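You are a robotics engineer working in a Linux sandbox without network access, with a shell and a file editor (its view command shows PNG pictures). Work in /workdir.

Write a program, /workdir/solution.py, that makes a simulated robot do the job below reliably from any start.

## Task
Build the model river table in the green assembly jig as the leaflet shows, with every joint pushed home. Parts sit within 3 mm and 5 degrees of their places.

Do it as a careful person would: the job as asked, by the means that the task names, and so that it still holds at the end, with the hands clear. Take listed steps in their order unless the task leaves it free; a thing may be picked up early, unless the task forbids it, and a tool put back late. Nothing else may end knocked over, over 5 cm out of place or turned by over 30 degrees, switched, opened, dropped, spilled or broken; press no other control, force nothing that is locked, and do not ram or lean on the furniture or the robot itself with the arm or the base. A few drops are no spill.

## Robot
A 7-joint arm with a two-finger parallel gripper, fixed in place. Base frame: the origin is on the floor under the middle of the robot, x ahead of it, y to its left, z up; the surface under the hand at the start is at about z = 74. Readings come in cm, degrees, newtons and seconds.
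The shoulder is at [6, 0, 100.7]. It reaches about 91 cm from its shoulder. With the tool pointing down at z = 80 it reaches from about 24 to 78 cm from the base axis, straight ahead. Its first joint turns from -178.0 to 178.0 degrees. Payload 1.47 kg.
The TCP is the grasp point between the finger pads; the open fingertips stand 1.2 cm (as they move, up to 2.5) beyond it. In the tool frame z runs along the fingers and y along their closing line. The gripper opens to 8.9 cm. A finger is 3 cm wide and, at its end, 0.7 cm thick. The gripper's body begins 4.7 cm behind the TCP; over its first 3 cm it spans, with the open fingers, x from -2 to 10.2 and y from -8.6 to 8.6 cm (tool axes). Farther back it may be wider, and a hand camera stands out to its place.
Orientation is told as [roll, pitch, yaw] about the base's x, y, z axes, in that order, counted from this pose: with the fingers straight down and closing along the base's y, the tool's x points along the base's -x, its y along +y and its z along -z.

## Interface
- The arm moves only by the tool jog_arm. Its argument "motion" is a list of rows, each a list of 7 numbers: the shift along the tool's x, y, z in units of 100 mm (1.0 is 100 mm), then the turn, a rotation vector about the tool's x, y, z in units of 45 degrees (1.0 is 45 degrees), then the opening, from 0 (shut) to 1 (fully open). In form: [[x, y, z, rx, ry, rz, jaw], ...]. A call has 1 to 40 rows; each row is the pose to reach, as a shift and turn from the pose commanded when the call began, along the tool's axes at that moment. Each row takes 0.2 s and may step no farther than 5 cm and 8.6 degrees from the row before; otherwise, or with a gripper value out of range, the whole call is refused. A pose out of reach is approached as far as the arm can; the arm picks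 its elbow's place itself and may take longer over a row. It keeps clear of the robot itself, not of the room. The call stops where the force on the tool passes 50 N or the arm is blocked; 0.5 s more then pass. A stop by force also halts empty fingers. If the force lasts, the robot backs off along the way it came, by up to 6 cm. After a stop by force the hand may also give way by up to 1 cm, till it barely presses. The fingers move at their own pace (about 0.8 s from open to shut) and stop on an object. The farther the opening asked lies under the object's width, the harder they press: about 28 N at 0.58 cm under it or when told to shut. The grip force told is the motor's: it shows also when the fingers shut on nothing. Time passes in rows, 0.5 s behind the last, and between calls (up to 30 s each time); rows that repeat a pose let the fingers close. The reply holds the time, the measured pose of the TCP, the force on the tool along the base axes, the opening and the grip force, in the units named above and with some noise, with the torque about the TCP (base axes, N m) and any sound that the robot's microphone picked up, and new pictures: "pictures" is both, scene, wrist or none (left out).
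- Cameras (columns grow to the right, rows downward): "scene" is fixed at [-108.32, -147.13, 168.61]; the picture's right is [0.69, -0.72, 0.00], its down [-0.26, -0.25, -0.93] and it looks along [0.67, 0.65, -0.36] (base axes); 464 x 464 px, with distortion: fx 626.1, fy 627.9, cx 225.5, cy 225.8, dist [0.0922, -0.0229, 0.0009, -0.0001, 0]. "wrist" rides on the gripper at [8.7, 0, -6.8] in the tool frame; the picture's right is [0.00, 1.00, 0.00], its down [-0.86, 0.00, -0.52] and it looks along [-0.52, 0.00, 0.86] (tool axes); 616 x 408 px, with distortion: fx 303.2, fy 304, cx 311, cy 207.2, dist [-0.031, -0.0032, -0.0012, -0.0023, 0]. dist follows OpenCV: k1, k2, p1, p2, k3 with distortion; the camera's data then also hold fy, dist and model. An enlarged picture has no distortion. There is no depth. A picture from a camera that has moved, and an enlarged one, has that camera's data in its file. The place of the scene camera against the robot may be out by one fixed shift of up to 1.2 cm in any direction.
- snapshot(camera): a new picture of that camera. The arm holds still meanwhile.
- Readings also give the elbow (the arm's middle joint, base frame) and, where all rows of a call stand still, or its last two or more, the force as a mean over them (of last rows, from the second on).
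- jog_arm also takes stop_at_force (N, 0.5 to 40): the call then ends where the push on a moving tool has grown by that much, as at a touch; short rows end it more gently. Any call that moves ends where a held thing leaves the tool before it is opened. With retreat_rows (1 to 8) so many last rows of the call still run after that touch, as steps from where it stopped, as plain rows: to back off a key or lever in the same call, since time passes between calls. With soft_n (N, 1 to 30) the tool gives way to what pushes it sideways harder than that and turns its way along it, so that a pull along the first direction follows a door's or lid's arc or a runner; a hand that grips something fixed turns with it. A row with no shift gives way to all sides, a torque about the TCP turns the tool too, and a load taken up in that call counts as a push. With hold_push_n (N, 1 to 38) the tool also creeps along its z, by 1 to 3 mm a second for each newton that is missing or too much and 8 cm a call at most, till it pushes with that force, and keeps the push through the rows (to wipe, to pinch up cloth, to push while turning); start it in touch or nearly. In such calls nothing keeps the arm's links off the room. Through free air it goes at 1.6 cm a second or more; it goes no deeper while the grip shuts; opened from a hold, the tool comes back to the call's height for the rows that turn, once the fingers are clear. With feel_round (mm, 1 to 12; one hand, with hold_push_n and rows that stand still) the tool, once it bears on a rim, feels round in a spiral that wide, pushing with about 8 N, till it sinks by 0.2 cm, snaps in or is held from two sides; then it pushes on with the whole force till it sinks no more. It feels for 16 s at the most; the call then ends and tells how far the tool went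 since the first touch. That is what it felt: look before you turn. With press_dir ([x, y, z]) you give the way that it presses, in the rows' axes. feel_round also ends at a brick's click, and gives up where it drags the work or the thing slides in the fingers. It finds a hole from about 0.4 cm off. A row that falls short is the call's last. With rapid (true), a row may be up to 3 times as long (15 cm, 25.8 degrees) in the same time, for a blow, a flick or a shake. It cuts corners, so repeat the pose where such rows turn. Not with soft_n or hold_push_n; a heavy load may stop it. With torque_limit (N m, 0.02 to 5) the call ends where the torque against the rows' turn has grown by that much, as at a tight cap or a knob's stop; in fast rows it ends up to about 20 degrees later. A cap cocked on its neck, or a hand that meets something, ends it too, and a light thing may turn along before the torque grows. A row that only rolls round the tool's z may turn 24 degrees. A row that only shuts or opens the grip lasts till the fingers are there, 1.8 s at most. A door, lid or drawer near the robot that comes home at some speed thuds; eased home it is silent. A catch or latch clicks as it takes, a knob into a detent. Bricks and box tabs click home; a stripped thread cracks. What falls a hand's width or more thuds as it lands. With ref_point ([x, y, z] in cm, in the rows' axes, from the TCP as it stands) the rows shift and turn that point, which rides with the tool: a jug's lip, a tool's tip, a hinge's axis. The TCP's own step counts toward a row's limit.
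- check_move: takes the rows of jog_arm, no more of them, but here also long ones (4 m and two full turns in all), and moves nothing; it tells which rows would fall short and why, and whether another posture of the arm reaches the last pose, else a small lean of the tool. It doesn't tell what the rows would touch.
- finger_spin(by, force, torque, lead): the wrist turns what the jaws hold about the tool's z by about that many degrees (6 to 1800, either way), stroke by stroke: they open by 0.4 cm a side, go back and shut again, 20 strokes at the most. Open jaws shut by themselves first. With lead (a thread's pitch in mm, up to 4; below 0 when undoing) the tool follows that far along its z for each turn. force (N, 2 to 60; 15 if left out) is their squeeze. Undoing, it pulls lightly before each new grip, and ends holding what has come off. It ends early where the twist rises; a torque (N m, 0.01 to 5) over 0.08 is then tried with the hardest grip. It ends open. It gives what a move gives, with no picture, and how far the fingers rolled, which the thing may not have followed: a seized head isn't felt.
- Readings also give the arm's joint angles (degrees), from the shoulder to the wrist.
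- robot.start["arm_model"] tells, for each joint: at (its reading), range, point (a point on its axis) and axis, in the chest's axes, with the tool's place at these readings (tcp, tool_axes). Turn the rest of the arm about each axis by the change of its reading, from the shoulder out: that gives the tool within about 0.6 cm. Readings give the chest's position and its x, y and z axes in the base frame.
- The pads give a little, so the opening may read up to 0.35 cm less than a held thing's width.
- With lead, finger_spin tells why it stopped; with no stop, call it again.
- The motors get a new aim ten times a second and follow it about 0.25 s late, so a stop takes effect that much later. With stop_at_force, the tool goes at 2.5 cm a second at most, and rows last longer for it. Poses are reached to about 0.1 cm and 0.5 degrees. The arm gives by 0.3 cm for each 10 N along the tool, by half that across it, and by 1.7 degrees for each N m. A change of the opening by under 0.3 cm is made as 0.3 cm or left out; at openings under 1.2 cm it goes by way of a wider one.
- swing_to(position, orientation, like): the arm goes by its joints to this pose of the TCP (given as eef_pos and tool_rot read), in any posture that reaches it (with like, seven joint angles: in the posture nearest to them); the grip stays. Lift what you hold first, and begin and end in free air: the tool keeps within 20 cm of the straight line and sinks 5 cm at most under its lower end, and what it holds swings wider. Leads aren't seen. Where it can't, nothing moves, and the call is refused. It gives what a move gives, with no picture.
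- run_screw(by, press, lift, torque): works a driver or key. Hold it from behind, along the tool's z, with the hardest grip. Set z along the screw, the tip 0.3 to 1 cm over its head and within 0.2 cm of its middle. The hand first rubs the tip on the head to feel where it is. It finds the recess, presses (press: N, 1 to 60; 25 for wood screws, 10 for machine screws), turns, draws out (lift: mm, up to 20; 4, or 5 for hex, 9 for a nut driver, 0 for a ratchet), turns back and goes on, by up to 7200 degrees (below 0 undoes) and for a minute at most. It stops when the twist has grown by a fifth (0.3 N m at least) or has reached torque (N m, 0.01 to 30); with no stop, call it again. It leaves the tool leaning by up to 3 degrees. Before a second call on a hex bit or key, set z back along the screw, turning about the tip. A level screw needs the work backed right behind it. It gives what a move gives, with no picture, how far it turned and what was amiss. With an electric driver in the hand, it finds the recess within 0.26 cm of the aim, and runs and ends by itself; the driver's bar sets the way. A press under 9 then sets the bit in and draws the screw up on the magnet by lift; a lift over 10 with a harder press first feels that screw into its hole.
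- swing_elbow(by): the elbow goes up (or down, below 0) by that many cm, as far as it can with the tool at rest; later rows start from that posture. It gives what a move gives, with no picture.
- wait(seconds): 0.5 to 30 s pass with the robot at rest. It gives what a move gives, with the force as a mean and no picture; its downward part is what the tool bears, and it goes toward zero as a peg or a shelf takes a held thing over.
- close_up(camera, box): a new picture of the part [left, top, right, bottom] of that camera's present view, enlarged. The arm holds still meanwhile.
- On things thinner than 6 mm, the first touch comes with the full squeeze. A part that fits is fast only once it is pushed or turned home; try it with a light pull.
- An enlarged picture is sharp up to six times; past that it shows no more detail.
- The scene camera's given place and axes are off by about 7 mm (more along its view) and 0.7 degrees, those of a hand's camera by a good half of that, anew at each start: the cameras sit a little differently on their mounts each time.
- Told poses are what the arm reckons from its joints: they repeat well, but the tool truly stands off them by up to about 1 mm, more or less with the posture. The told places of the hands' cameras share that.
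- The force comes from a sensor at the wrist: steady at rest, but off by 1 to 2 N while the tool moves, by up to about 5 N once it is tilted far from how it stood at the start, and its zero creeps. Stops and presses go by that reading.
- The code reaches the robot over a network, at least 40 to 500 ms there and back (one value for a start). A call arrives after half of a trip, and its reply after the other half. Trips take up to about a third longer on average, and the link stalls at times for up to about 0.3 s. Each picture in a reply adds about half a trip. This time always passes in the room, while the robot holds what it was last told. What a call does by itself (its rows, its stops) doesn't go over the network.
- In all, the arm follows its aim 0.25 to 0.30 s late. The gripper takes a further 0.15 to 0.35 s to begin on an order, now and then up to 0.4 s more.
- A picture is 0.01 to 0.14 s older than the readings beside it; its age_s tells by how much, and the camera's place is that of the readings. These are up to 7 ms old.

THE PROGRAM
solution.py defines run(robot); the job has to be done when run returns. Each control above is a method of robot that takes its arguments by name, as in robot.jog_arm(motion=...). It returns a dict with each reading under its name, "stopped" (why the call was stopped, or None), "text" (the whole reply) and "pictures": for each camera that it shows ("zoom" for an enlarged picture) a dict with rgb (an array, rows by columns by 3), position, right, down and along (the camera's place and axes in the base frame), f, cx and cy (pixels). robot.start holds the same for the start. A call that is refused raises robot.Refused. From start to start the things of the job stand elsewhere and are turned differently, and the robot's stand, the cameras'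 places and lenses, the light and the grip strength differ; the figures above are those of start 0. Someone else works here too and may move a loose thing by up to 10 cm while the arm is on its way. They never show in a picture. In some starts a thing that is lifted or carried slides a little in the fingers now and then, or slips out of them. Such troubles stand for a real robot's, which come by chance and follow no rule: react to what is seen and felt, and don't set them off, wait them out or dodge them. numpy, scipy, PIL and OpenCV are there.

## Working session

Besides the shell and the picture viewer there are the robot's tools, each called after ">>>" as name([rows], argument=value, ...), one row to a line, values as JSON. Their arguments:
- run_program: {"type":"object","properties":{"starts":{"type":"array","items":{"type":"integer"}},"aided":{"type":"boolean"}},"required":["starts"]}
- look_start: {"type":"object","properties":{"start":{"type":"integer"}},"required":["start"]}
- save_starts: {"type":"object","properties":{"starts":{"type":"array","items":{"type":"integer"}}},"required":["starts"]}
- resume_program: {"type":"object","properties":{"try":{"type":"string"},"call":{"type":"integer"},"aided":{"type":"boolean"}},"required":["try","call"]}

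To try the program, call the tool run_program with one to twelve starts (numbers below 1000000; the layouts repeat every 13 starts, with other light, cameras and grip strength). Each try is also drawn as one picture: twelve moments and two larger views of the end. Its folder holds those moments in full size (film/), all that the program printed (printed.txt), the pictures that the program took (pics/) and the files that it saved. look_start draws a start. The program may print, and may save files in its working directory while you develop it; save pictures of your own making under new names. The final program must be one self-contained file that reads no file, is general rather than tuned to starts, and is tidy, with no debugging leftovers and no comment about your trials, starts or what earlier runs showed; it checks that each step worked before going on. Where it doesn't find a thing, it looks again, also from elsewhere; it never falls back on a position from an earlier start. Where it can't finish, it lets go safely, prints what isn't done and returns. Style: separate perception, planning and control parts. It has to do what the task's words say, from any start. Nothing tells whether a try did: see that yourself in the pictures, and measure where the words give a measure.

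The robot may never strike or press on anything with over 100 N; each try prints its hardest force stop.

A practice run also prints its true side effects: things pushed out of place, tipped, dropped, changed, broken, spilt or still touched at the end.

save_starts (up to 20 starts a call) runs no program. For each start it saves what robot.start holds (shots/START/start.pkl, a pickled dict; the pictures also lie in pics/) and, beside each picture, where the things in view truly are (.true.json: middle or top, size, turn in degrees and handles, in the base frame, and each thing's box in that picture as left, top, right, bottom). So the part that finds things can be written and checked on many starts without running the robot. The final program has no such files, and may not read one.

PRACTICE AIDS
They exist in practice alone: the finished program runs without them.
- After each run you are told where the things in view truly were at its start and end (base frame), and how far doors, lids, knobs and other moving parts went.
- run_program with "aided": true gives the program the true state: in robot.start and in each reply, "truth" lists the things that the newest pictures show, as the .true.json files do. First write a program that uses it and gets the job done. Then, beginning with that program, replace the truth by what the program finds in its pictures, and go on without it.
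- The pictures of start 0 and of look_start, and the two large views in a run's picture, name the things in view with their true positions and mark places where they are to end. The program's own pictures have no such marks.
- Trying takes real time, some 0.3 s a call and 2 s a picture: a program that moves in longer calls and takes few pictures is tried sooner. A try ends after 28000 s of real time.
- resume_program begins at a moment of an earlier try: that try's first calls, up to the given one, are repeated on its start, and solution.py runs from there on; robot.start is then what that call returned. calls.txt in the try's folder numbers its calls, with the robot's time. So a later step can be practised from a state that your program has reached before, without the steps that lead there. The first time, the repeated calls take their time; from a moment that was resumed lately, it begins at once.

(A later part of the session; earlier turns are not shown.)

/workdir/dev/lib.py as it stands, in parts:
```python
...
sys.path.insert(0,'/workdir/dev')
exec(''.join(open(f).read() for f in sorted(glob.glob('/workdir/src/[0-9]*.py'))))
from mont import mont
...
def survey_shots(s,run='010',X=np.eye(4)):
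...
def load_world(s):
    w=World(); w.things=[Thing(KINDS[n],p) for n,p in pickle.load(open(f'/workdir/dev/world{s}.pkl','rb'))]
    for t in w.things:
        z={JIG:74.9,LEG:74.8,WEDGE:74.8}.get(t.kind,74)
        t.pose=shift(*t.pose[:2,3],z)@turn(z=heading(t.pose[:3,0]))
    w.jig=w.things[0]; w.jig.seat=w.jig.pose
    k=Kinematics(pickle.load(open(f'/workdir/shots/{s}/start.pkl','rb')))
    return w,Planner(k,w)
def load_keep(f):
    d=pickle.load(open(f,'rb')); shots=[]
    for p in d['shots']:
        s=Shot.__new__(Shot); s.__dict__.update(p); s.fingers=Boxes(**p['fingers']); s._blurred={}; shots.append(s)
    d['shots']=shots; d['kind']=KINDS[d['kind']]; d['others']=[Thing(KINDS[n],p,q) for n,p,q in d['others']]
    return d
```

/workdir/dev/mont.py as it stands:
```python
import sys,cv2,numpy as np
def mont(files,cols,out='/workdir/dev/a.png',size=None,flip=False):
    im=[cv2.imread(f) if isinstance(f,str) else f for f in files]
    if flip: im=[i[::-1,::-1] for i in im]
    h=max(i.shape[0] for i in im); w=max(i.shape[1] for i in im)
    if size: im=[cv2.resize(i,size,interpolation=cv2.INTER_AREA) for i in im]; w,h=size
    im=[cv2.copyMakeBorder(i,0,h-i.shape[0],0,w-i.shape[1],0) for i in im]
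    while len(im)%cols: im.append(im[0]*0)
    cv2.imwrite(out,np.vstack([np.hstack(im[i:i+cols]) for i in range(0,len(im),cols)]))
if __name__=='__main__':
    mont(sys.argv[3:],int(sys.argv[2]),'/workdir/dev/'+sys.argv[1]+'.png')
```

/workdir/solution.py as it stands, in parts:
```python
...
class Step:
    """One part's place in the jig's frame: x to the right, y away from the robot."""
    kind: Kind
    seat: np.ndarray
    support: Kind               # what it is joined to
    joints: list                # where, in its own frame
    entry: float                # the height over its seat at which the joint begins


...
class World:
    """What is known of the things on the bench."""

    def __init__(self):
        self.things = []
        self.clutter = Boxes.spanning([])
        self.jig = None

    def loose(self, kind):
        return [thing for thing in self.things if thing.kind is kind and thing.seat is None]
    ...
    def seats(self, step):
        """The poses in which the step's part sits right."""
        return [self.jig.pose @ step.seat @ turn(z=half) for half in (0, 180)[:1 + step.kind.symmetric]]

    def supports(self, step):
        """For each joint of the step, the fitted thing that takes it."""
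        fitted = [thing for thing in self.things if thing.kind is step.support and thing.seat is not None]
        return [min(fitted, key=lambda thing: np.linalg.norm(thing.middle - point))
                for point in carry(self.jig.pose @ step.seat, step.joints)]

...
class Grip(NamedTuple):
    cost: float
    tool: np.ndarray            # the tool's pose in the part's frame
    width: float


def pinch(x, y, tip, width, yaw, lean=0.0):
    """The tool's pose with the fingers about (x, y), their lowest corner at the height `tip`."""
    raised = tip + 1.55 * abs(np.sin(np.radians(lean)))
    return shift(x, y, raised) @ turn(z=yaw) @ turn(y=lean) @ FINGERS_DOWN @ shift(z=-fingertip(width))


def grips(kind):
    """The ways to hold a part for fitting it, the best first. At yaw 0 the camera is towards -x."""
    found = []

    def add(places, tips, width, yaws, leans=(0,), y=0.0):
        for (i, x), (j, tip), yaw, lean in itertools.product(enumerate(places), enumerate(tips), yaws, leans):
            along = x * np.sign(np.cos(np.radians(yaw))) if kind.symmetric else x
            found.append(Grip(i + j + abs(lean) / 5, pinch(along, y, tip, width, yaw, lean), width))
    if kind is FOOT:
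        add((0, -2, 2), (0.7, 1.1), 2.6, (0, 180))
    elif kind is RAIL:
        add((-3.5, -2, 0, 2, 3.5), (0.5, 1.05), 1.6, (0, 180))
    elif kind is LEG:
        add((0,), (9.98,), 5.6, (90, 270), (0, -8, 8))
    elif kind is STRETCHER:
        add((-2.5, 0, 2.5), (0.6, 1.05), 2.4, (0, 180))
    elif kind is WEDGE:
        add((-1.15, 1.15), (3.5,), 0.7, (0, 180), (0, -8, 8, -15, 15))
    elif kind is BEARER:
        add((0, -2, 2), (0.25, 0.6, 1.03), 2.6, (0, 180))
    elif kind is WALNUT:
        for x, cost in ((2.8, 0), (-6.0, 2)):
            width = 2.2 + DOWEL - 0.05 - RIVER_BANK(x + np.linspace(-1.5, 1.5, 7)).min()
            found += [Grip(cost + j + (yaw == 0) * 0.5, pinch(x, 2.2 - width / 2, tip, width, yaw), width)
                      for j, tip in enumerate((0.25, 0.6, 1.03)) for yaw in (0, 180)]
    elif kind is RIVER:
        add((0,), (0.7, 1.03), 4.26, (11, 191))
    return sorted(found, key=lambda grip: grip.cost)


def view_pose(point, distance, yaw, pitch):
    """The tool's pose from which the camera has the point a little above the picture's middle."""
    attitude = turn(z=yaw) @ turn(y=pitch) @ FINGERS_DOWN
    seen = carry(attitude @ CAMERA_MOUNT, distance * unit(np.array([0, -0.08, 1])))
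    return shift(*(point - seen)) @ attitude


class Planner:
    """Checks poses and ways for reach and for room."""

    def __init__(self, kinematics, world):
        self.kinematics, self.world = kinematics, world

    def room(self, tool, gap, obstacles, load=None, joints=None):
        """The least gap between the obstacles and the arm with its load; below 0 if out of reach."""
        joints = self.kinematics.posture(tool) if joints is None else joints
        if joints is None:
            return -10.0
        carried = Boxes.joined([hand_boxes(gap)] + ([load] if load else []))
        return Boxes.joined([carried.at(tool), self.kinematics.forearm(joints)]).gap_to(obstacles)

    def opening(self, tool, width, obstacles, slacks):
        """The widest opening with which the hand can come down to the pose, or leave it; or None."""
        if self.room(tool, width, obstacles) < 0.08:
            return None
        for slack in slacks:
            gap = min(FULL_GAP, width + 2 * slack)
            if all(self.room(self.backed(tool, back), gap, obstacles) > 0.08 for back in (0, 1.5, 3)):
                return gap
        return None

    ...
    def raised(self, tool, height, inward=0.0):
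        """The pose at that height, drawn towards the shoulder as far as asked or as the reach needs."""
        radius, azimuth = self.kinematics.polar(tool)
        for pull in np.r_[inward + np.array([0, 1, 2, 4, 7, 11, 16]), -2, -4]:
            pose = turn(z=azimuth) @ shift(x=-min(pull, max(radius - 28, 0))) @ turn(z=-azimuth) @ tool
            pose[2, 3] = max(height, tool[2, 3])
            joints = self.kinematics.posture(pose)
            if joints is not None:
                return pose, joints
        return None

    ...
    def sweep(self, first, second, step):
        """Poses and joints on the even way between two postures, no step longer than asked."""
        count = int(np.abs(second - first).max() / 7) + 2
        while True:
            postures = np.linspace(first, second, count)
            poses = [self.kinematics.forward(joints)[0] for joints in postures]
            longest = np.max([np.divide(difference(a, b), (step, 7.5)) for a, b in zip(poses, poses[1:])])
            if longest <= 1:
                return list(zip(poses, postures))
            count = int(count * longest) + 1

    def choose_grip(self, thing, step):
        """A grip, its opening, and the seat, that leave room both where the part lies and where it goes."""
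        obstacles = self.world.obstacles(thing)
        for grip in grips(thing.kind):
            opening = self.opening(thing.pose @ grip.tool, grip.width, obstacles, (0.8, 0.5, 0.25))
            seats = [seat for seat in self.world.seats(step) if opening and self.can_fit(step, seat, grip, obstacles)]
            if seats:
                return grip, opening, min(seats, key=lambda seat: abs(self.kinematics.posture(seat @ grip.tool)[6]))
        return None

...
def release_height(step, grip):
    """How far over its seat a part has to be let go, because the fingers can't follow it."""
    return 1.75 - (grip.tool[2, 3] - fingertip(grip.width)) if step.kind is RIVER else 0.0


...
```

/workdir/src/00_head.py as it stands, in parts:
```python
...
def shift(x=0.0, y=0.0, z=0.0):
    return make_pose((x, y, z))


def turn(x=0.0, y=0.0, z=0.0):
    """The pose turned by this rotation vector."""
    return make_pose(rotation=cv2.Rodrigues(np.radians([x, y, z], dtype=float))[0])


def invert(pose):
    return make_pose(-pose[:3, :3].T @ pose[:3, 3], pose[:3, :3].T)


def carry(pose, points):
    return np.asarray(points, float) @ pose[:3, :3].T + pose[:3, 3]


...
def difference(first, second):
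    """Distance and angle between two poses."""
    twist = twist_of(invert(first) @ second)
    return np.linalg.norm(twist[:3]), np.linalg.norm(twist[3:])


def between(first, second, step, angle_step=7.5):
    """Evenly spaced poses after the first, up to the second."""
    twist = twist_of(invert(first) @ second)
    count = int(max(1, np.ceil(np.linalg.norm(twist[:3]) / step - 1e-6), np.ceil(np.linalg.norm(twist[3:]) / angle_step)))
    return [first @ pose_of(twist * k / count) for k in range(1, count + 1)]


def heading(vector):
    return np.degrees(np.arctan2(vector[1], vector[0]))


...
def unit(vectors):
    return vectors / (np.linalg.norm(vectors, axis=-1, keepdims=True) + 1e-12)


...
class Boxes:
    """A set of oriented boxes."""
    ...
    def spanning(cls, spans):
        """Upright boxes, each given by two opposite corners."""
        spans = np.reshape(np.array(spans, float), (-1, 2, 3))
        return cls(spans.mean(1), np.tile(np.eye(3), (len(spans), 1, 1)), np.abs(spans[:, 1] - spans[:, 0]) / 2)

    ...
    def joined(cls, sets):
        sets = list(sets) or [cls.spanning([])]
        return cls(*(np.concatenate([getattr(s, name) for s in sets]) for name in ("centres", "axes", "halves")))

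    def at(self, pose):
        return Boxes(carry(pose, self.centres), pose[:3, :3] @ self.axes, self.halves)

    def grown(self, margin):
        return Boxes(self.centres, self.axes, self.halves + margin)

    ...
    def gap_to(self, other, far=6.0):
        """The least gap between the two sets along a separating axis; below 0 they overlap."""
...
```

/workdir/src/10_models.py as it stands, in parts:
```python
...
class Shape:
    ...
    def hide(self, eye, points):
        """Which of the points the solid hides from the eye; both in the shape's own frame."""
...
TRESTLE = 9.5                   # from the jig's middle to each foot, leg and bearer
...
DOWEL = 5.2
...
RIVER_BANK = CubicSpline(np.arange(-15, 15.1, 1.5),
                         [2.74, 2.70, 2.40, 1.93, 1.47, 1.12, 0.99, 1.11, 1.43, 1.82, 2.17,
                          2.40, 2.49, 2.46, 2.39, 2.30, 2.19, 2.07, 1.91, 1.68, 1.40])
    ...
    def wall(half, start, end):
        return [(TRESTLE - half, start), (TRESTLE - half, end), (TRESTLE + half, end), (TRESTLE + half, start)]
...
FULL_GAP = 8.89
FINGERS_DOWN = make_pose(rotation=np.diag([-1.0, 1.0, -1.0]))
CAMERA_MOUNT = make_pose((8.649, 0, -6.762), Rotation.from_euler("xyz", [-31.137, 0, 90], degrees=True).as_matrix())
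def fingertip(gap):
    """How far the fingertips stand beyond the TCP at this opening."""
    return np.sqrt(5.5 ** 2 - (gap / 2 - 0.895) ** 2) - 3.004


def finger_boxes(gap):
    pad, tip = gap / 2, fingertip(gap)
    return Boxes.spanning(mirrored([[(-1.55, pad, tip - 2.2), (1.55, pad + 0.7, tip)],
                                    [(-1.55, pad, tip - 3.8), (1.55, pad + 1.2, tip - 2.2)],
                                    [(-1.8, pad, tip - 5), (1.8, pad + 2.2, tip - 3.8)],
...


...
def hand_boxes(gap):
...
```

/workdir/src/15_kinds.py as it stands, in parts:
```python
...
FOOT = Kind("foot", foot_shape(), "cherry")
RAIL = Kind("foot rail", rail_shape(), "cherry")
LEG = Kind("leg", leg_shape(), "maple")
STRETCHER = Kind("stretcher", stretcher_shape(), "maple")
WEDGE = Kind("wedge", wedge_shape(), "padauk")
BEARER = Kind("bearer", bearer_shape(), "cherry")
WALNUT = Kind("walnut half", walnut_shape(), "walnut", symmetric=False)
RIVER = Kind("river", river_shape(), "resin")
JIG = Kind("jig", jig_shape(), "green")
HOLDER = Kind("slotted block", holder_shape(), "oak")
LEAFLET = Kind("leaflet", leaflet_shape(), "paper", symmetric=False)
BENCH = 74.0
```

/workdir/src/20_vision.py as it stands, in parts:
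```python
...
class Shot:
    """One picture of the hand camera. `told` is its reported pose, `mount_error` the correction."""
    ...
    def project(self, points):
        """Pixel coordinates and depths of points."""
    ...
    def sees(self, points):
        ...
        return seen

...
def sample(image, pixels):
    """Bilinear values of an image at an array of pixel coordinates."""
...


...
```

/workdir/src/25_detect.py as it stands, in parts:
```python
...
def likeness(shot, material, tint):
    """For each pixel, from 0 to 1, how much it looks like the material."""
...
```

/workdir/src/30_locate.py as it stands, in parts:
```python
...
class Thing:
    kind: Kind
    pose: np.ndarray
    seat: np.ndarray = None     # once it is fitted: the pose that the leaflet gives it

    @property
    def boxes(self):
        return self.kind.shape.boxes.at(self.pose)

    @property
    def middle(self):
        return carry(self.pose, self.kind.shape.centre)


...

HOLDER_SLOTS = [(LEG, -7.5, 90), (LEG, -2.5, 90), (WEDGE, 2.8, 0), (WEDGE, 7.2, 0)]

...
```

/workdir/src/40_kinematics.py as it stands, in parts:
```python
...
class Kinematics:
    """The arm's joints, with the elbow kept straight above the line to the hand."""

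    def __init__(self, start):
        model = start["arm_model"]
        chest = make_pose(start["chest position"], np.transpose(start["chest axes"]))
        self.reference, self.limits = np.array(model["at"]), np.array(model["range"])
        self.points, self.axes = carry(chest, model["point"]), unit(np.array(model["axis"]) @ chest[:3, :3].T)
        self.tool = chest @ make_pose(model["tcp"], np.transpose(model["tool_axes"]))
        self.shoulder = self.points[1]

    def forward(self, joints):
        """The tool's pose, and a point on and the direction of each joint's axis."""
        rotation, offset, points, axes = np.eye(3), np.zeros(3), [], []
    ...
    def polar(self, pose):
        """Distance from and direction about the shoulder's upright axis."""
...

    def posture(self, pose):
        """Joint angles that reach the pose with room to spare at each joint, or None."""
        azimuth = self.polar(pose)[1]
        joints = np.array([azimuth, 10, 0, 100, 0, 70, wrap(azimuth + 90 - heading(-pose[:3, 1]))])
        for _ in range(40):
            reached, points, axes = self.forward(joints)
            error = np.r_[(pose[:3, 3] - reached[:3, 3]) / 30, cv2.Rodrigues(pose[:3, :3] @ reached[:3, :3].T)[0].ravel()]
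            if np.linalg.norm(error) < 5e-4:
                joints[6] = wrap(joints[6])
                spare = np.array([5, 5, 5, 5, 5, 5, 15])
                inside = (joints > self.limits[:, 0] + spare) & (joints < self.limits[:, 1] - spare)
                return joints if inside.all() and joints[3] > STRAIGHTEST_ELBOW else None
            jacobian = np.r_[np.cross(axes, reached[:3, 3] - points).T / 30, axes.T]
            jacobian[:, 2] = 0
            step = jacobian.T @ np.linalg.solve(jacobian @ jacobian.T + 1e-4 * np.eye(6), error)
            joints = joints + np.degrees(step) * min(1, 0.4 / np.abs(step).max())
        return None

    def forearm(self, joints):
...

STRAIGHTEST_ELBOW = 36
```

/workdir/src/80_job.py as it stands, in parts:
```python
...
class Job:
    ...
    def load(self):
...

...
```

```bash
cd /workdir; cp -r src dev/src_v1; python3 - <<'E'
import re
p='src/40_kinematics.py'; s=open(p).read()
s=s.replace('''        self.shoulder = self.points[1]
''','''        self.shoulder = self.points[1]
        self.wrist = carry(invert(self.tool), self.points[5])
        self.stretch = np.linalg.norm(np.diff(self.points[[1, 3, 5]], axis=0), axis=1).sum()
''')
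s=s.replace('''        azimuth = self.polar(pose)[1]
        joints = np.array''','''        if np.linalg.norm(carry(pose, (0, 0, self.wrist[2])) - self.shoulder) > self.stretch + np.linalg.norm(self.wrist[:2]):
            return None
        azimuth = self.polar(pose)[1]
        joints = np.array''')
s=s.replace('''


STRAIGHTEST_ELBOW = 36
''','\n').replace('joints[3] > STRAIGHTEST_ELBOW','joints[3] > self.STRAIGHTEST_ELBOW').replace('''line to the hand."""
''','''line to the hand."""
    STRAIGHTEST_ELBOW = 36
''')
open(p,'w').write(s)

p='src/30_locate.py'; s=open(p).read()
s=s.replace('''    seat: np.ndarray = None     # once it is fitted: the pose that the leaflet gives it
''','''    step: "Step" = None         # once it is fitted: its step of the leaflet,
    seat: np.ndarray = None     # and the pose that the leaflet gives it
    lost: bool = False          # it has left the pose and has to be looked for
''')
s=s.replace('''HOLDER_SLOTS = [''','''def find_clutter(plan, things):
    """Small boxes over whatever is neither bare bench nor one of the things."""
    grid = plan.grid[::4, ::4]
    points = np.c_[grid.reshape(-1, 2), np.full(grid[..., 0].size, BENCH)]
    known = Boxes.joined(thing.boxes for thing in things).grown(1.0)
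    bare, looks = np.zeros(len(points)), np.zeros(len(points))
    for shot in plan.shots:
        seen = shot.sees(points)
        seen[seen] = ~known.hide(shot.eye, points[seen])
        bare[seen] += sample(likeness(shot, "bench", plan.tint), shot.project(points[seen])[0])
        looks[seen] += 1
    odd = ndimage.binary_opening((bare < 0.3 * looks).reshape(grid.shape[:2]), np.ones((2, 2)))
    return Boxes.spanning([[point - (0.6, 0.6, 0), point + (0.6, 0.6, 2)] for point in points[odd.ravel()]])


HOLDER_SLOTS = [''')
open(p,'w').write(s)
E
cat > src/45_plan.py <<'E'
@dataclass(frozen=True, eq=False)
class Step:
    """One part's place in the jig's frame: x to the right, y away from the robot."""
    kind: Kind
    seat: np.ndarray
    support: Kind               # what it is joined to
    joints: list                # where, in its own frame
    entry: float                # the height over its seat at which it meets its support
    way: tuple = (0, 0, 1)      # the line along which it goes in, in the jig's frame
    overtravel: float = 0.2     # how far it is sent past its seat, to push it home


def leaflet_steps():
    def pair(kind, seat, support, joints, entry, way=(0, 0, 1), **rest):
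        return [Step(kind, turn(z=half) @ seat, support, joints, entry, carry(turn(z=half), way), **rest) for half in (0, 180)]

    def across(height):
        return shift(TRESTLE, 0, height) @ turn(z=90)

    def ends(x, z=0.0):
        return [(-x, 0, z), (x, 0, z)]
    return (pair(FOOT, across(0.0), JIG, ends(6), 0.6)
            + [Step(RAIL, shift(z=0.5), FOOT, ends(TRESTLE, 0.7), 2.1)]
            + pair(LEG, across(1.25), FOOT, ends(2.1, 1.35), 1.35)
            + [Step(STRETCHER, shift(z=5.55), LEG, ends(TRESTLE), 7.05)]
            + pair(WEDGE, shift(10.6, 0, 4.6) @ turn(y=3.85), STRETCHER, ends(0.7, 3.1), 3.15, (0.09, 0, 1), overtravel=0.1)
            + pair(BEARER, across(11.1), LEG, ends(2.1), 1.5)
            + pair(WALNUT, shift(0, DOWEL, 12.7), BEARER, ends(TRESTLE), 1.6, overtravel=0.05)
            + [Step(RIVER, shift(z=12.7), WALNUT, [(x, y, 0) for x in (-10, 10) for y in (-2.5, 2.5)], 1.6, overtravel=0.0)])


class World:
    """What is known of the things on the bench."""

    def __init__(self):
        self.steps = leaflet_steps()
        self.things = []
        self.jig = None
        self.room = Boxes.spanning([[(-200, -200, 0), (200, 200, BENCH)]])
        self.clutter = Boxes.spanning([])
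        self.area = None        # the outline within which the bench is known to be

    def loose(self, kind):
        return [thing for thing in self.things if thing.kind is kind and thing.seat is None]

    def fitted(self):
        return [thing for step in self.steps for thing in self.things if thing.step is step]

    def open_steps(self):
        return [step for step in self.steps if all(thing.step is not step for thing in self.things)]

    def others(self, *left_out):
        return [thing for thing in self.things if thing not in left_out and not thing.lost]

    def obstacles(self, *left_out):
        return Boxes.joined([self.room] + [thing.boxes.grown(1.0 * (thing.kind is LEAFLET)) for thing in self.others(*left_out)])

    def set_bounds(self):
        """The bench is there between the things; behind the last of them may be a wall."""
        corners = np.concatenate([thing.boxes.corners() for thing in self.others()])
        self.area = ConvexHull(corners[:, :2]).equations
        back = carry(invert(self.jig.pose), corners)[:, 1].max() + 2
        self.room = Boxes.joined([self.room, Boxes.spanning([[(-200, back, -1), (200, back + 50, 150)]]).at(self.jig.pose)])

    def on_bench(self, points):
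        return (points[..., :2] @ self.area[:, :2].T + self.area[:, 2] < 0).all(-1)

    def seats(self, step):
        """The poses in which the step's part sits right."""
        return [self.jig.pose @ step.seat @ turn(z=half) for half in (0, 180)[:1 + step.kind.symmetric]]

    def supports(self, step):
        """For each joint of the step, the fitted thing that takes it."""
        fitted = [thing for thing in self.things if thing.kind is step.support and thing.seat is not None]
        return [min(fitted, key=lambda thing: np.linalg.norm(thing.middle - point))
                for point in carry(self.jig.pose @ step.seat, step.joints)]

    def target(self, step, seat, height=0.0):
        """The pose this high over the seat, shifted and turned on the level to suit where the supports are."""
        lift = shift(*self.jig.pose[:3, :3] @ step.way * height)
        drawn = carry(lift @ self.jig.pose @ step.seat, step.joints)
        actual = np.array([carry(thing.pose @ invert(thing.seat), point) for thing, point in zip(self.supports(step), drawn)])
        a, b = (points[:, :2] - points[:, :2].mean(0) for points in (drawn, actual))
        angle = heading([(a * b).sum(), (a[:, 0] * b[:, 1] - a[:, 1] * b[:, 0]).sum()])
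        return shift(*actual.mean(0)[:2]) @ turn(z=angle) @ shift(*-drawn.mean(0)[:2]) @ lift @ seat

    def way_in(self, step, seat, lowest):
        """The part's poses from over its joint down to the height `lowest`.

        The stretcher's shoulders go between the legs one after the other, so that they can spread them.
        """
        turns = [(step.entry + 1.0, 0, 0), (step.entry + 0.35, 0, 0)]
        if step.kind is STRETCHER:
            turns[1:] = [(6.2, -0.2, 2), (5.35, -0.2, 2), (5.35, 0.15, 2), (4.8, 0.15, 2), (4.3, 0, 0)]
        return [self.target(step, seat, height) @ shift(x=along) @ turn(y=pitch) for height, along, pitch in turns + [(lowest, 0, 0)]]


def misfit(thing):
    """How far a fitted part is from its seat: at its middle, in height at its worst joint, and in angle."""
    joints = carry(thing.pose, thing.step.joints) - carry(thing.seat, thing.step.joints)
    return (np.linalg.norm(thing.middle - carry(thing.seat, thing.kind.shape.centre)), joints[:, 2].max(),
            difference(thing.seat, thing.pose)[1])


def is_home(thing):
    distance, height, angle = misfit(thing)
    return distance < 0.28 + 0.12 * (thing.kind is WEDGE) and height < 0.22 and angle < 4


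class Grip(NamedTuple):
    cost: float
    tool: np.ndarray            # the tool's pose in the part's frame
    width: float


def pinch(x, y, tip, width, yaw, lean=0.0):
    """The tool's pose with the fingers about (x, y), their lowest corner at the height `tip`."""
    raised = tip + 1.55 * abs(np.sin(np.radians(lean)))
    return shift(x, y, raised) @ turn(z=yaw) @ turn(y=lean) @ FINGERS_DOWN @ shift(z=-fingertip(width))


def walnut_span(x):
    """The middle and the width of a walnut half between the fingers at x."""
    width = 2.2 + DOWEL - 0.05 - RIVER_BANK(x + np.linspace(-1.5, 1.5, 7)).min()
    return 2.2 - width / 2, width


def grips(kind):
    """The ways to hold a part for fitting it, the best first. At yaw 0 the camera is towards -x."""
    found = []

    def add(places, tips, width, yaws, leans=(0,), y=0.0, cost=0):
        for (i, x), (j, tip), yaw, lean in itertools.product(enumerate(places), enumerate(tips), yaws, leans):
            along = x * np.sign(np.cos(np.radians(yaw))) if kind.symmetric else x
            found.append(Grip(cost + i + j + abs(lean) / 5, pinch(along, y, tip, width, yaw, lean), width))
    if kind is FOOT:
        add((0, -2, 2), (0.7, 1.1), 2.6, (0, 180))
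    elif kind is RAIL:
        add((-3.5, -2, 0, 2, 3.5), (0.5, 1.05), 1.6, (0, 180))
    elif kind is LEG:
        add((0,), (9.98,), 5.6, (90, 270), (0, -8, 8, -14, 14))
    elif kind is STRETCHER:
        add((-2.5, 0, 2.5), (0.6, 1.05), 2.4, (0, 180))
    elif kind is WEDGE:
        add((-1.05, 1.05), (3.6,), 0.7, (0, 180), (0, -8, 8, -15, 15))
    elif kind is BEARER:
        add((0, -2, 2), (0.25, 0.6, 1.03), 2.6, (0, 180))
    elif kind is WALNUT:
        for x, cost in ((2.8, 0), (-6.0, 2)):
            middle, width = walnut_span(x)
            add((x,), (0.25, 0.6, 1.03), width, (180, 0), y=middle, cost=cost)
    elif kind is RIVER:
        add((0,), (0.7, 1.03), 4.26, (11, 191))
    return sorted(found, key=lambda grip: grip.cost)


def release_height(step, tool, width):
    """How far over its seat a part has to be let go, because the fingers can't follow it."""
    return 1.75 - (tool[2, 3] - fingertip(width)) if step.kind is RIVER else 0.0


class Handle(NamedTuple):
    """A place between two opposite faces of a part; the frame's y runs across them."""
    frame: np.ndarray
    width: float
    height: float


def handles(kind):
    def bar(places, width, height):
        return [Handle(shift(x, 0, height / 2), width, height) for x in places]
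    if kind is FOOT:
        return bar((0, -2.2, 2.2), 2.6, 2.6) + bar((-4.4, 4.4), 2.6, 2.2)
    if kind is RAIL:
        return bar((0, -3.5, 3.5, -6.5, 6.5), 1.6, 2.05)
    if kind is STRETCHER:
        return bar((0, -3.5, 3.5, -7, 7), 2.4, 2.2)
    if kind is BEARER:
        return bar((0, -2.5, 2.5, -5, 5), 2.6, 1.6)
    if kind is WALNUT:
        return [Handle(shift(x, walnut_span(x)[0], 0.8), walnut_span(x)[1], 1.6) for x in (2.8, -6, 6)]
    if kind is RIVER:
        return [Handle(shift(z=0.8) @ turn(z=11), 4.26, 1.6)]
    return []


def clasps(thing):
    """Ways to take a part only to move it, however askew the hand has to come; the least askew first.

    Gives the grip and the part's pose once the fingers have turned it square to themselves.
    """
    found, middle = [], thing.middle
    for handle in handles(thing.kind):
        frame = thing.pose @ handle.frame
        across = frame[:3, 1]
        if abs(across[2]) > 0.6:
            continue
        level = turn(z=heading(across) - 90) @ turn(x=np.degrees(np.arcsin(across[2])))
        top = frame[2, 3] + abs(frame[2, 2]) * handle.height / 2 + abs(frame[2, 0]) * 0.8
        lever = np.linalg.norm((frame[:3, 3] - middle)[:2])
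        for half, skew, roll, lean in itertools.product((0, 180), (0, -12, 12, -24, 24, -36, 36), (0, -8, 8, -16, 16),
                                                        (0, -12, 12, -22, 22, -32, 32, -42, 42)):
            attitude = turn(z=skew) @ level @ turn(z=half) @ turn(x=roll) @ turn(y=lean)
            corners = carry(attitude, [[(x, y * handle.width / 2, 0) for x in (-1.55, 1.55)] for y in (-1, 1)])
            contact = carry(attitude, (np.clip(lean / 20, -1, 1), 0, 0))
            squared = shift(*frame[:3, 3]) @ turn(z=skew) @ shift(*-frame[:3, 3]) @ thing.pose
            for rank, depth in enumerate((1.9, 1.3, 1.0, 0.75)):
                tip = np.r_[(frame[:3, 3] - contact)[:2], top - depth - corners[..., 2].min(1).max()]
                tool = shift(*tip) @ attitude @ FINGERS_DOWN @ shift(z=-fingertip(handle.width))
                cost = abs(lean) / 15 + abs(skew) / 10 + abs(roll) / 5 + lever / 3 + rank
                found.append((Grip(cost, invert(thing.pose) @ tool, handle.width), squared))
    return sorted(found, key=lambda clasp: clasp[0].cost)


def view_pose(point, distance, yaw, pitch):
    """The tool's pose from which the camera has the point a little above the picture's middle."""
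    attitude = turn(z=yaw) @ turn(y=pitch) @ FINGERS_DOWN
    seen = carry(attitude @ CAMERA_MOUNT, distance * unit(np.array([0, -0.08, 1])))
    return shift(*(point - seen)) @ attitude


def backed(tool, distance):
    return tool @ shift(z=-distance)


class Planner:
    """Checks poses and ways for reach and for room."""
    LOW_THINGS = Boxes.spanning([[(-200, -200, 0), (200, 200, BENCH + 2.5)]])

    def __init__(self, kinematics, world):
        self.kinematics, self.world = kinematics, world

    def room(self, tool, gap, obstacles, load=None, joints=None):
        """The least gap between the obstacles and the arm with its load; below 0 if out of reach."""
        joints = self.kinematics.posture(tool) if joints is None else joints
        if joints is None:
            return -10.0
        carried = Boxes.joined([hand_boxes(gap)] + ([load] if load else []))
        return Boxes.joined([carried.at(tool), self.kinematics.forearm(joints)]).gap_to(obstacles)

    def opening(self, tool, width, obstacles, slacks):
        """The widest opening with which the hand can come down to the pose, or leave it; or None."""
        if self.room(tool, width, obstacles) < 0.08:
            return None
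        for slack in slacks:
            gap = min(FULL_GAP, width + 2 * slack)
            if all(self.room(backed(tool, back), gap, obstacles) > 0.08 for back in (0, 1.5, 3)):
                return gap
        return None

    def raised(self, tool, height, inward=0.0):
        """The pose at that height, drawn towards the shoulder as far as asked or as the reach needs."""
        radius, azimuth = self.kinematics.polar(tool)
        for pull in np.r_[inward + np.array([0, 1, 2, 4, 7, 11, 16]), -2, -4]:
            pose = turn(z=azimuth) @ shift(x=-min(pull, max(radius - 28, 0))) @ turn(z=-azimuth) @ tool
            pose[2, 3] = max(height, tool[2, 3])
            joints = self.kinematics.posture(pose)
            if joints is not None:
                return pose, joints
        return None

    def route(self, start, goal, gap, obstacles, load=None, step=3.0):
        """Poses up from the start and across as low as there is room for, and poses down to the goal."""
        def clear(poses, margin):
            return all(self.room(pose, gap, obstacles, load) >= margin for pose in poses)
        margins = [min(0.5, self.room(pose, gap, obstacles, load) - 0.1) for pose in (start, goal)]
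        lowest, underneath = min(start[2, 3], goal[2, 3]), Boxes.joined([obstacles, self.LOW_THINGS])
        for rise, inward in itertools.product((0, 2, 4, 7, 10, 14, 19, 25, 32, 40), (0, 8, 18)):
            first, second = (self.raised(pose, lowest + rise, inward) for pose in (start, goal))
            if first is None or second is None:
                continue
            across = self.sweep(first[1], second[1], step)
            if (all(self.room(pose, gap, underneath, load, joints) >= 1.5 for pose, joints in across[::-1])
                    and clear(between(start, first[0], 1.0), margins[0]) and clear(between(goal, second[0], 1.0), margins[1])):
                return (between(start, first[0], step) + [pose for pose, _ in across[1:-1]] + [second[0]],
                        between(second[0], goal, step))
        return None

    def sweep(self, first, second, step):
        """Poses and joints on the even way between two postures, no step longer than asked."""
        count = int(np.abs(second - first).max() / 7) + 2
        while True:
            postures = np.linspace(first, second, count)
            poses = [self.kinematics.forward(joints)[0] for joints in postures]
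            longest = np.max([np.divide(difference(a, b), (step, 7.5)) for a, b in zip(poses, poses[1:])])
            if longest <= 1:
                return list(zip(poses, postures))
            count = int(count * longest) + 1

    def viewpoint(self, point, distance, pitch, facing):
        """A view pose with room, looking as nearly as can be along the heading `facing`; or None."""
        obstacles = self.world.obstacles()
        for farther, offset in itertools.product((1, 1.3), (0, 20, -20, 45, -45, 70, -70)):
            pose = view_pose(point, distance * farther, facing + offset, pitch)
            if self.room(pose, FULL_GAP, obstacles) > 1.5:
                return pose
        return None

    def choose_grip(self, thing, step, pose=None):
        """A grip, its opening, and the seat, that leave room both where the part lies and where it goes."""
        obstacles, pose = self.world.obstacles(thing), thing.pose if pose is None else pose
        for grip in grips(thing.kind):
            tool = pose @ grip.tool
            opening = tool[2, 2] < -0.6 and self.opening(tool, grip.width, obstacles, (0.8, 0.5, 0.25))
            seats = [seat for seat in self.world.seats(step) if opening and self.can_fit(step, seat, grip, obstacles)]
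            if seats:
                return grip, opening, min(seats, key=lambda seat: abs(self.kinematics.posture(seat @ grip.tool)[6]))
        return None

    def can_fit(self, step, seat, grip, obstacles):
        last = shift(z=release_height(step, grip.tool, grip.width)) @ seat @ grip.tool
        return (self.opening(last, grip.width, obstacles, (0.3,)) is not None
                and self.room(shift(z=step.entry + 1) @ seat @ grip.tool, grip.width, obstacles) > 0.08)

    def choose_clasp(self, thing):
        """A grip and its opening by which a part can be moved, and the part's pose in that grip."""
        obstacles = self.world.obstacles(thing)
        neighbours = Boxes.joined(other.boxes for other in self.world.others(thing))
        for grip, squared in clasps(thing):
            tool = thing.pose @ grip.tool
            if finger_boxes(grip.width).at(tool).corners()[:, 2].min() < BENCH + 0.15:
                continue
            if self.room(tool, grip.width, obstacles) < 0.2:
                continue
            if thing.kind.shape.boxes.at(squared).gap_to(neighbours) < min(0.3, thing.boxes.gap_to(neighbours) - 0.01):
                continue
            free = [gap for gap in np.arange(grip.width, FULL_GAP, 0.2) if hand_boxes(gap).at(tool).gap_to(thing.boxes) > 0.05]
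            opening = free and self.opening(tool, free[0], obstacles, (0.6, 0.3))
            if opening and self.room(backed(tool, 6), opening, obstacles) > 0.3:
                return grip, opening, squared
        return None

    def choose_spot(self, thing, lying, hold, width, step):
        """A free place for the held part, which is to lie as in the pose `lying`, where it can be taken for its step."""
        world, obstacles = self.world, self.world.obstacles(thing)
        around = Boxes.joined([world.clutter] + [other.boxes for other in world.others(thing)])
        grid = np.array(list(itertools.product(np.arange(-60, 61, 2.5), repeat=2))) + self.kinematics.shoulder[:2]
        radii = np.linalg.norm(grid - self.kinematics.shoulder[:2], axis=1)
        grid = grid[world.on_bench(grid) & (radii > 30) & (radii < 64)]
        middle = carry(lying, thing.kind.shape.centre)[:2]
        grid = grid[np.argsort(np.linalg.norm(grid - middle, axis=1))]
        for margin, point, angle in itertools.product((3.0, 1.5), grid, (0, 30, -30, 60, -60, 90, -90, 135, -135, 180)):
            pose = shift(*point) @ turn(z=angle) @ shift(*-middle) @ lying
            boxes = thing.kind.shape.boxes.at(pose)
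            if (world.on_bench(boxes.corners()).all() and boxes.gap_to(around, margin) >= margin
                    and self.opening(pose @ invert(hold), width, obstacles, (0.8,))
                    and self.choose_grip(thing, step, resting(thing.kind, pose))):
                return pose
        return None

    def choose_press(self, thing, point):
        """The pose in which the shut fingers touch a fitted part at this point of its top; or None."""
        obstacles, base = self.world.obstacles(thing), heading(thing.pose[:3, 0])
        for offset, lean, yaw in itertools.product((0, -0.6, 0.6, -1.2, 1.2, -1.7, 1.7), (0, -6, 6), (0, 180, 90, 270)):
            tool = shift(*point) @ turn(z=base + yaw) @ pinch(offset, 0, 0, 0, 0, lean)
            if all(self.room(shift(z=height) @ tool, 0, obstacles) > 0.03 for height in (0.1, 1.5, 3, 5)):
                return tool
        return None


def resting(kind, pose):
    """The pose of a part that stands upright on the bench, at the place and heading of the given one."""
    return shift(*pose[:2, 3], BENCH) @ turn(z=heading(pose[:3, 0]))
E
cat > dev/lib_add.py <<'E'
E
python3 - <<'E'
p='/workdir/dev/lib.py'; s=open(p).read()
s=s.replace("exec(''.join(open(f).read() for f in sorted(glob.glob('/workdir/src/[0-9]*.py'))))","exec(''.join(open(f).read() for f in sorted(glob.glob('/workdir/src/[0-9]*.py'))+['/workdir/dev/x_state.py']))")
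s=s.replace("d['others']=[Thing(KINDS[n],p,q) for n,p,q in d['others']]","d['others']=[Thing(KINDS[n],p,seat=q) for n,p,q in d['others']]")
s+='''
NAMES={'table foot':FOOT,'table leg':LEG,'tusk wedge':WEDGE,'top bearer':BEARER,'walnut top half':WALNUT,'foot rail':RAIL,'slotted stretcher':STRETCHER,'resin river':RIVER,'slotted block':HOLDER}
def true_world(s):
    w,pl=load_world(s); tr=survey_shots(s)[1]; ds=[]
    for t in w.things:
        c=[np.array(x['centre'][:2])-t.middle[:2] for x in tr if NAMES.get(x['name']) is t.kind]
        if c:
            d=min(c,key=np.linalg.norm); t.pose=shift(*d)@t.pose; ds.append(d)
    for t in w.things:
        if t.kind in(JIG,LEAFLET): t.pose=shift(*np.mean(ds,0))@t.pose
    w.jig.seat=w.jig.pose; w.set_bounds()
    return w,pl
'''
open(p,'w').write(s)
E
cat > dev/x_state.py <<'E'


import pickle, os, sys, time, traceback, types
np.set_printoptions(precision=2, suppress=True, linewidth=200)
KINDS = {k.name: k for k in (FOOT, RAIL, LEG, STRETCHER, WEDGE, BEARER, WALNUT, RIVER, JIG, HOLDER, LEAFLET)}
_G = globals()
class _P(pickle.Pickler):
    def persistent_id(self, o):
        if isinstance(o, Kind): return ('kind', o.name)
        if o is getattr(self, 'robot', self): return ('robot',)
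        if isinstance(o, type) and _G.get(o.__name__) is o and o.__module__ == _G['__name__']: return ('class', o.__name__)
        if isinstance(o, Step): return ('step', self.steps.index(o))
        if isinstance(o, dict) and 'eef_pos' in o: return ('reading', {k: v for k, v in o.items() if k in ('eef_pos', 'tool_rot', 'finger_gap', 'time_s', 'contact_force')})
        if isinstance(o, Shot): return ('shot', {k: v for k, v in vars(o).items() if k != '_blurred'})
class _U(pickle.Unpickler):
    def persistent_load(self, i):
        if i[0] == 'shot':
            s = Shot.__new__(Shot); s.__dict__.update(i[1]); s._blurred = {}; return s
        return {'kind': lambda: KINDS[i[1]], 'robot': lambda: self.robot, 'class': lambda: _G[i[1]], 'step': lambda: self.steps[i[1]], 'reading': lambda: i[1]}[i[0]]()
def dump(obj, f, world, robot=None):
    with open(f, 'wb') as h:
        p = _P(h); p.steps = world.steps
        if robot is not None: p.robot = robot
        p.dump(obj)
def undump(f, robot=None):
    u = _U(open(f, 'rb')); u.robot = robot; u.steps = leaflet_steps(); return u.load()
E
cat > dev/t9.py <<'E'
from lib import *
for s in map(int,sys.argv[1:]):
    w,pl=true_world(s); out=[]; t=time.time()
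    for step in w.steps:
        for th in sorted(w.loose(step.kind),key=lambda t:pl.kinematics.polar(t.pose)[0]):
            c=pl.choose_grip(th,step)
            if c: break
        if not c:
            t0=time.time(); k=pl.choose_clasp(th); t1=time.time()
            if k:
                g,o,sq=k; tool=th.pose@g.tool; hold=invert(tool)@sq
                spot=pl.choose_spot(th,sq,hold,g.width,step)
                r=pl.route(shift(z=2)@tool,shift(z=1)@spot@invert(hold),g.width,w.obstacles(th),th.kind.shape.boxes.at(hold))
                print('  fetch',th.kind.name,round(g.cost,1),'open',round(o,1),'tool',g.tool[:3,3],'dir',g.tool[:3,2],'close',g.tool[:3,1],'spot',spot[:2,3],'route',r and round(max(p[2,3] for p in r[0])),round(t1-t0,1),round(time.time()-t1,1))
                th.pose=resting(th.kind,spot); c=pl.choose_grip(th,step)
        if c:
            g,o,seat=c; hold=invert(g.tool)
            r=pl.route(shift(z=2)@th.pose@g.tool,shift(z=step.entry+1)@seat@g.tool,g.width,w.obstacles(th),th.kind.shape.boxes.at(hold))
            out.append(f'{step.kind.name[:3]}:{g.cost:g}/{o-g.width:.1f}/'+(f'{max(p[2,3] for p in r[0]):.0f}' if r else 'NOROUTE'))
        else: out.append(f'{step.kind.name[:3]}:NONE'); seat=w.seats(step)[0]
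        th.pose=th.seat=seat; th.step=step
    print(s,*out,round(time.time()-t,1),flush=True)
E
cd dev; (python3 t9.py 0 1 2 3 6 7 > /tmp/a.txt 2>&1 &  python3 t9.py 4 5 8 9 10 11 > /tmp/b.txt 2>&1; wait); cat /tmp/a.txt /tmp/b.txt
```

```text
0 foo:0/1.6/84 foo:0/1.6/83 foo:0/1.6/83 leg:0/1.6/91 leg:0/1.6/93 str:0/1.6/92 wed:0/1.6/98 wed:0/1.6/98 bea:0/1.6/91 bea:0/1.6/91 wal:2/1.6/97 wal:0/1.6/95 riv:0/1.6/98 2.6
1 foo:0/1.6/83 foo:0/1.6/83 foo:0/1.6/83 leg:0/1.6/92 leg:0/1.6/94 str:0/1.6/92 wed:0/1.6/98 wed:0/1.6/98 bea:0/1.6/91 bea:0/1.6/94 wal:0/1.6/98 wal:0/1.6/93 riv:0/1.6/98 2.3
2 foo:0/1.6/83 foo:0/1.6/83 foo:0/1.6/83 leg:0/1.6/91 leg:0/1.6/91 str:0/1.6/92 wed:0/1.6/98 wed:0/1.6/97 bea:0/1.6/91 bea:0/1.6/91 wal:0/0.5/98 wal:0/1.6/93 riv:0/1.6/98 2.3
  fetch bearer 3.1 open 4.0 tool [-0.467 -0.     3.225] dir [ 0.53   0.    -0.848] close [-0.  1.  0.] spot [65.99  0.  ] route 83 0.5 0.1
  fetch walnut half 5.1 open 6.5 tool [ 6.344 -0.325  3.029] dir [-0.53  -0.    -0.848] close [-0.  1.  0.] spot [32.789 24.315] route None 0.6 0.9
3 foo:0/1.6/85 foo:1/1.0/84 foo:0/1.6/83 leg:0/1.6/91 leg:0/1.6/94 str:0/1.6/92 wed:0/1.6/98 wed:1.6/1.6/98 bea:0/1.6/91 bea:0/1.6/91 wal:0/1.6/98 wal:0/1.6/93 riv:0/1.6/98 4.3
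6 foo:0/1.6/83 foo:0/1.6/83 foo:0/1.6/83 leg:0/1.6/92 leg:0/1.6/93 str:0/1.6/92 wed:0/1.6/98 wed:0/1.6/97 bea:0/1.6/91 bea:0/1.6/91 wal:0/1.6/98 wal:0/1.6/93 riv:0/1.6/98 2.5
7 foo:0/1.6/81 foo:0/1.6/83 foo:0/1.6/83 leg:0/1.6/92 leg:0/1.6/94 str:0/1.6/92 wed:0/1.6/98 wed:0/1.6/100 bea:0/1.6/91 bea:0/1.6/95 wal:0/1.6/98 wal:0/1.6/93 riv:0/1.6/98 2.3
  fetch bearer 6.1 open 7.2 tool [0.002 0.001 3.181] dir [-0.303 -0.22  -0.927] close [-0.588  0.809  0.   ] spot [66.  5.] route 83 0.7 0.1
  fetch walnut half 4.1 open 6.8 tool [ 3.15  -0.286  3.039] dir [-0.53  -0.    -0.848] close [-0.  1.  0.] spot [31.768 54.391] route 84 0.3 0.1
4 foo:2/1.6/83 foo:0/1.6/83 foo:0/1.6/84 leg:0/1.6/91 leg:0/1.6/91 str:0/1.6/92 wed:0/1.6/97 wed:1.6/1.6/98 bea:0/0.5/93 bea:0/1.6/91 wal:0/1.6/98 wal:0/1.6/98 riv:0/1.6/98 3.5
5 foo:0/1.6/83 foo:NONE foo:0/0.5/82 leg:0/1.6/91 leg:1.6/1.6/97 str:0/1.6/92 wed:1.6/1.6/97 wed:3/1.6/97 bea:0/1.6/91 bea:0/1.6/91 wal:0/1.6/98 wal:0/1.6/94 riv:0/1.6/99 5.0
8 foo:0/1.6/81 foo:0/1.6/83 foo:0/1.6/84 leg:0/1.6/92 leg:0/1.6/93 str:0/1.6/92 wed:0/1.6/98 wed:0/1.6/97 bea:0/1.6/91 bea:0/1.6/93 wal:0/1.6/98 wal:2/1.6/92 riv:0/1.6/99 2.5
9 foo:0/1.6/83 foo:0/1.6/83 foo:0/1.0/83 leg:0/1.6/92 leg:0/1.6/94 str:0/1.6/92 wed:0/1.6/98 wed:0/1.6/98 bea:0/1.6/91 bea:0/1.6/91 wal:0/1.6/98 wal:0/1.6/93 riv:0/1.6/99 2.2
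  fetch bearer 8.2 open 7.0 tool [-1.758  0.539  3.181] dir [-0.541 -0.393 -0.743] close [-0.588  0.809  0.   ] spot [63.5  2.5] route 83 1.0 0.2
  fetch bearer 2.5 open 4.0 tool [-0.002  0.     3.181] dir [ 0.375 -0.    -0.927] close [0. 1. 0.] spot [63.5  2.5] route 86 0.5 0.2
10 foo:0/1.6/83 foo:0/1.6/83 foo:0/1.6/83 leg:0/1.6/91 leg:0/1.6/91 str:0/1.6/92 wed:0/1.6/97 wed:0/1.6/98 bea:0/1.6/91 bea:0/1.6/91 wal:2/1.6/98 wal:0/1.6/94 riv:0/1.6/99 4.4
11 foo:0/1.6/84 foo:0/1.6/83 foo:0/1.6/84 leg:0/1.6/91 leg:0/1.6/93 str:0/1.6/92 wed:0/1.6/98 wed:0/1.6/98 bea:0/1.6/91 bea:0/1.6/94 wal:0/1.6/98 wal:0/1.6/93 riv:0/1.6/98 2.4
```

```bash
cd /workdir/dev; cat >> lib.py <<'E'
def plan_pic(w,extra=(),sc=7):
    im=np.full((int(150*sc*0.75),int(160*sc*0.8),3),255,np.uint8)
    def px(p): return np.round(np.c_[(64-p[:,1])*sc,(105-p[:,0])*sc]).astype(np.int32)
    for r in (30,60,72): cv2.circle(im,tuple(map(int,px(np.array([[6.,0]]))[0])),r*sc,(200,200,200))
    for boxes,col in [(t.boxes,(0,0,0) if t.seat is None else (0,140,0)) for t in w.things]+[(w.clutter,(255,0,255))]+[(e,(0,0,255)) for e in extra]:
        for c in boxes.corners().reshape(-1,8,3): cv2.polylines(im,[cv2.convexHull(px(c))],True,col)
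    for t in w.things: cv2.putText(im,t.kind.name[:3],tuple(map(int,px(t.middle[None])[0])),0,.45,(255,0,0))
    return im
E
cat > t14.py <<'E'
from lib import *
mont([plan_pic(true_world(s)[0]) for s in (3,5)],2)
E
python3 t14.py
```

```text
(no output)
```

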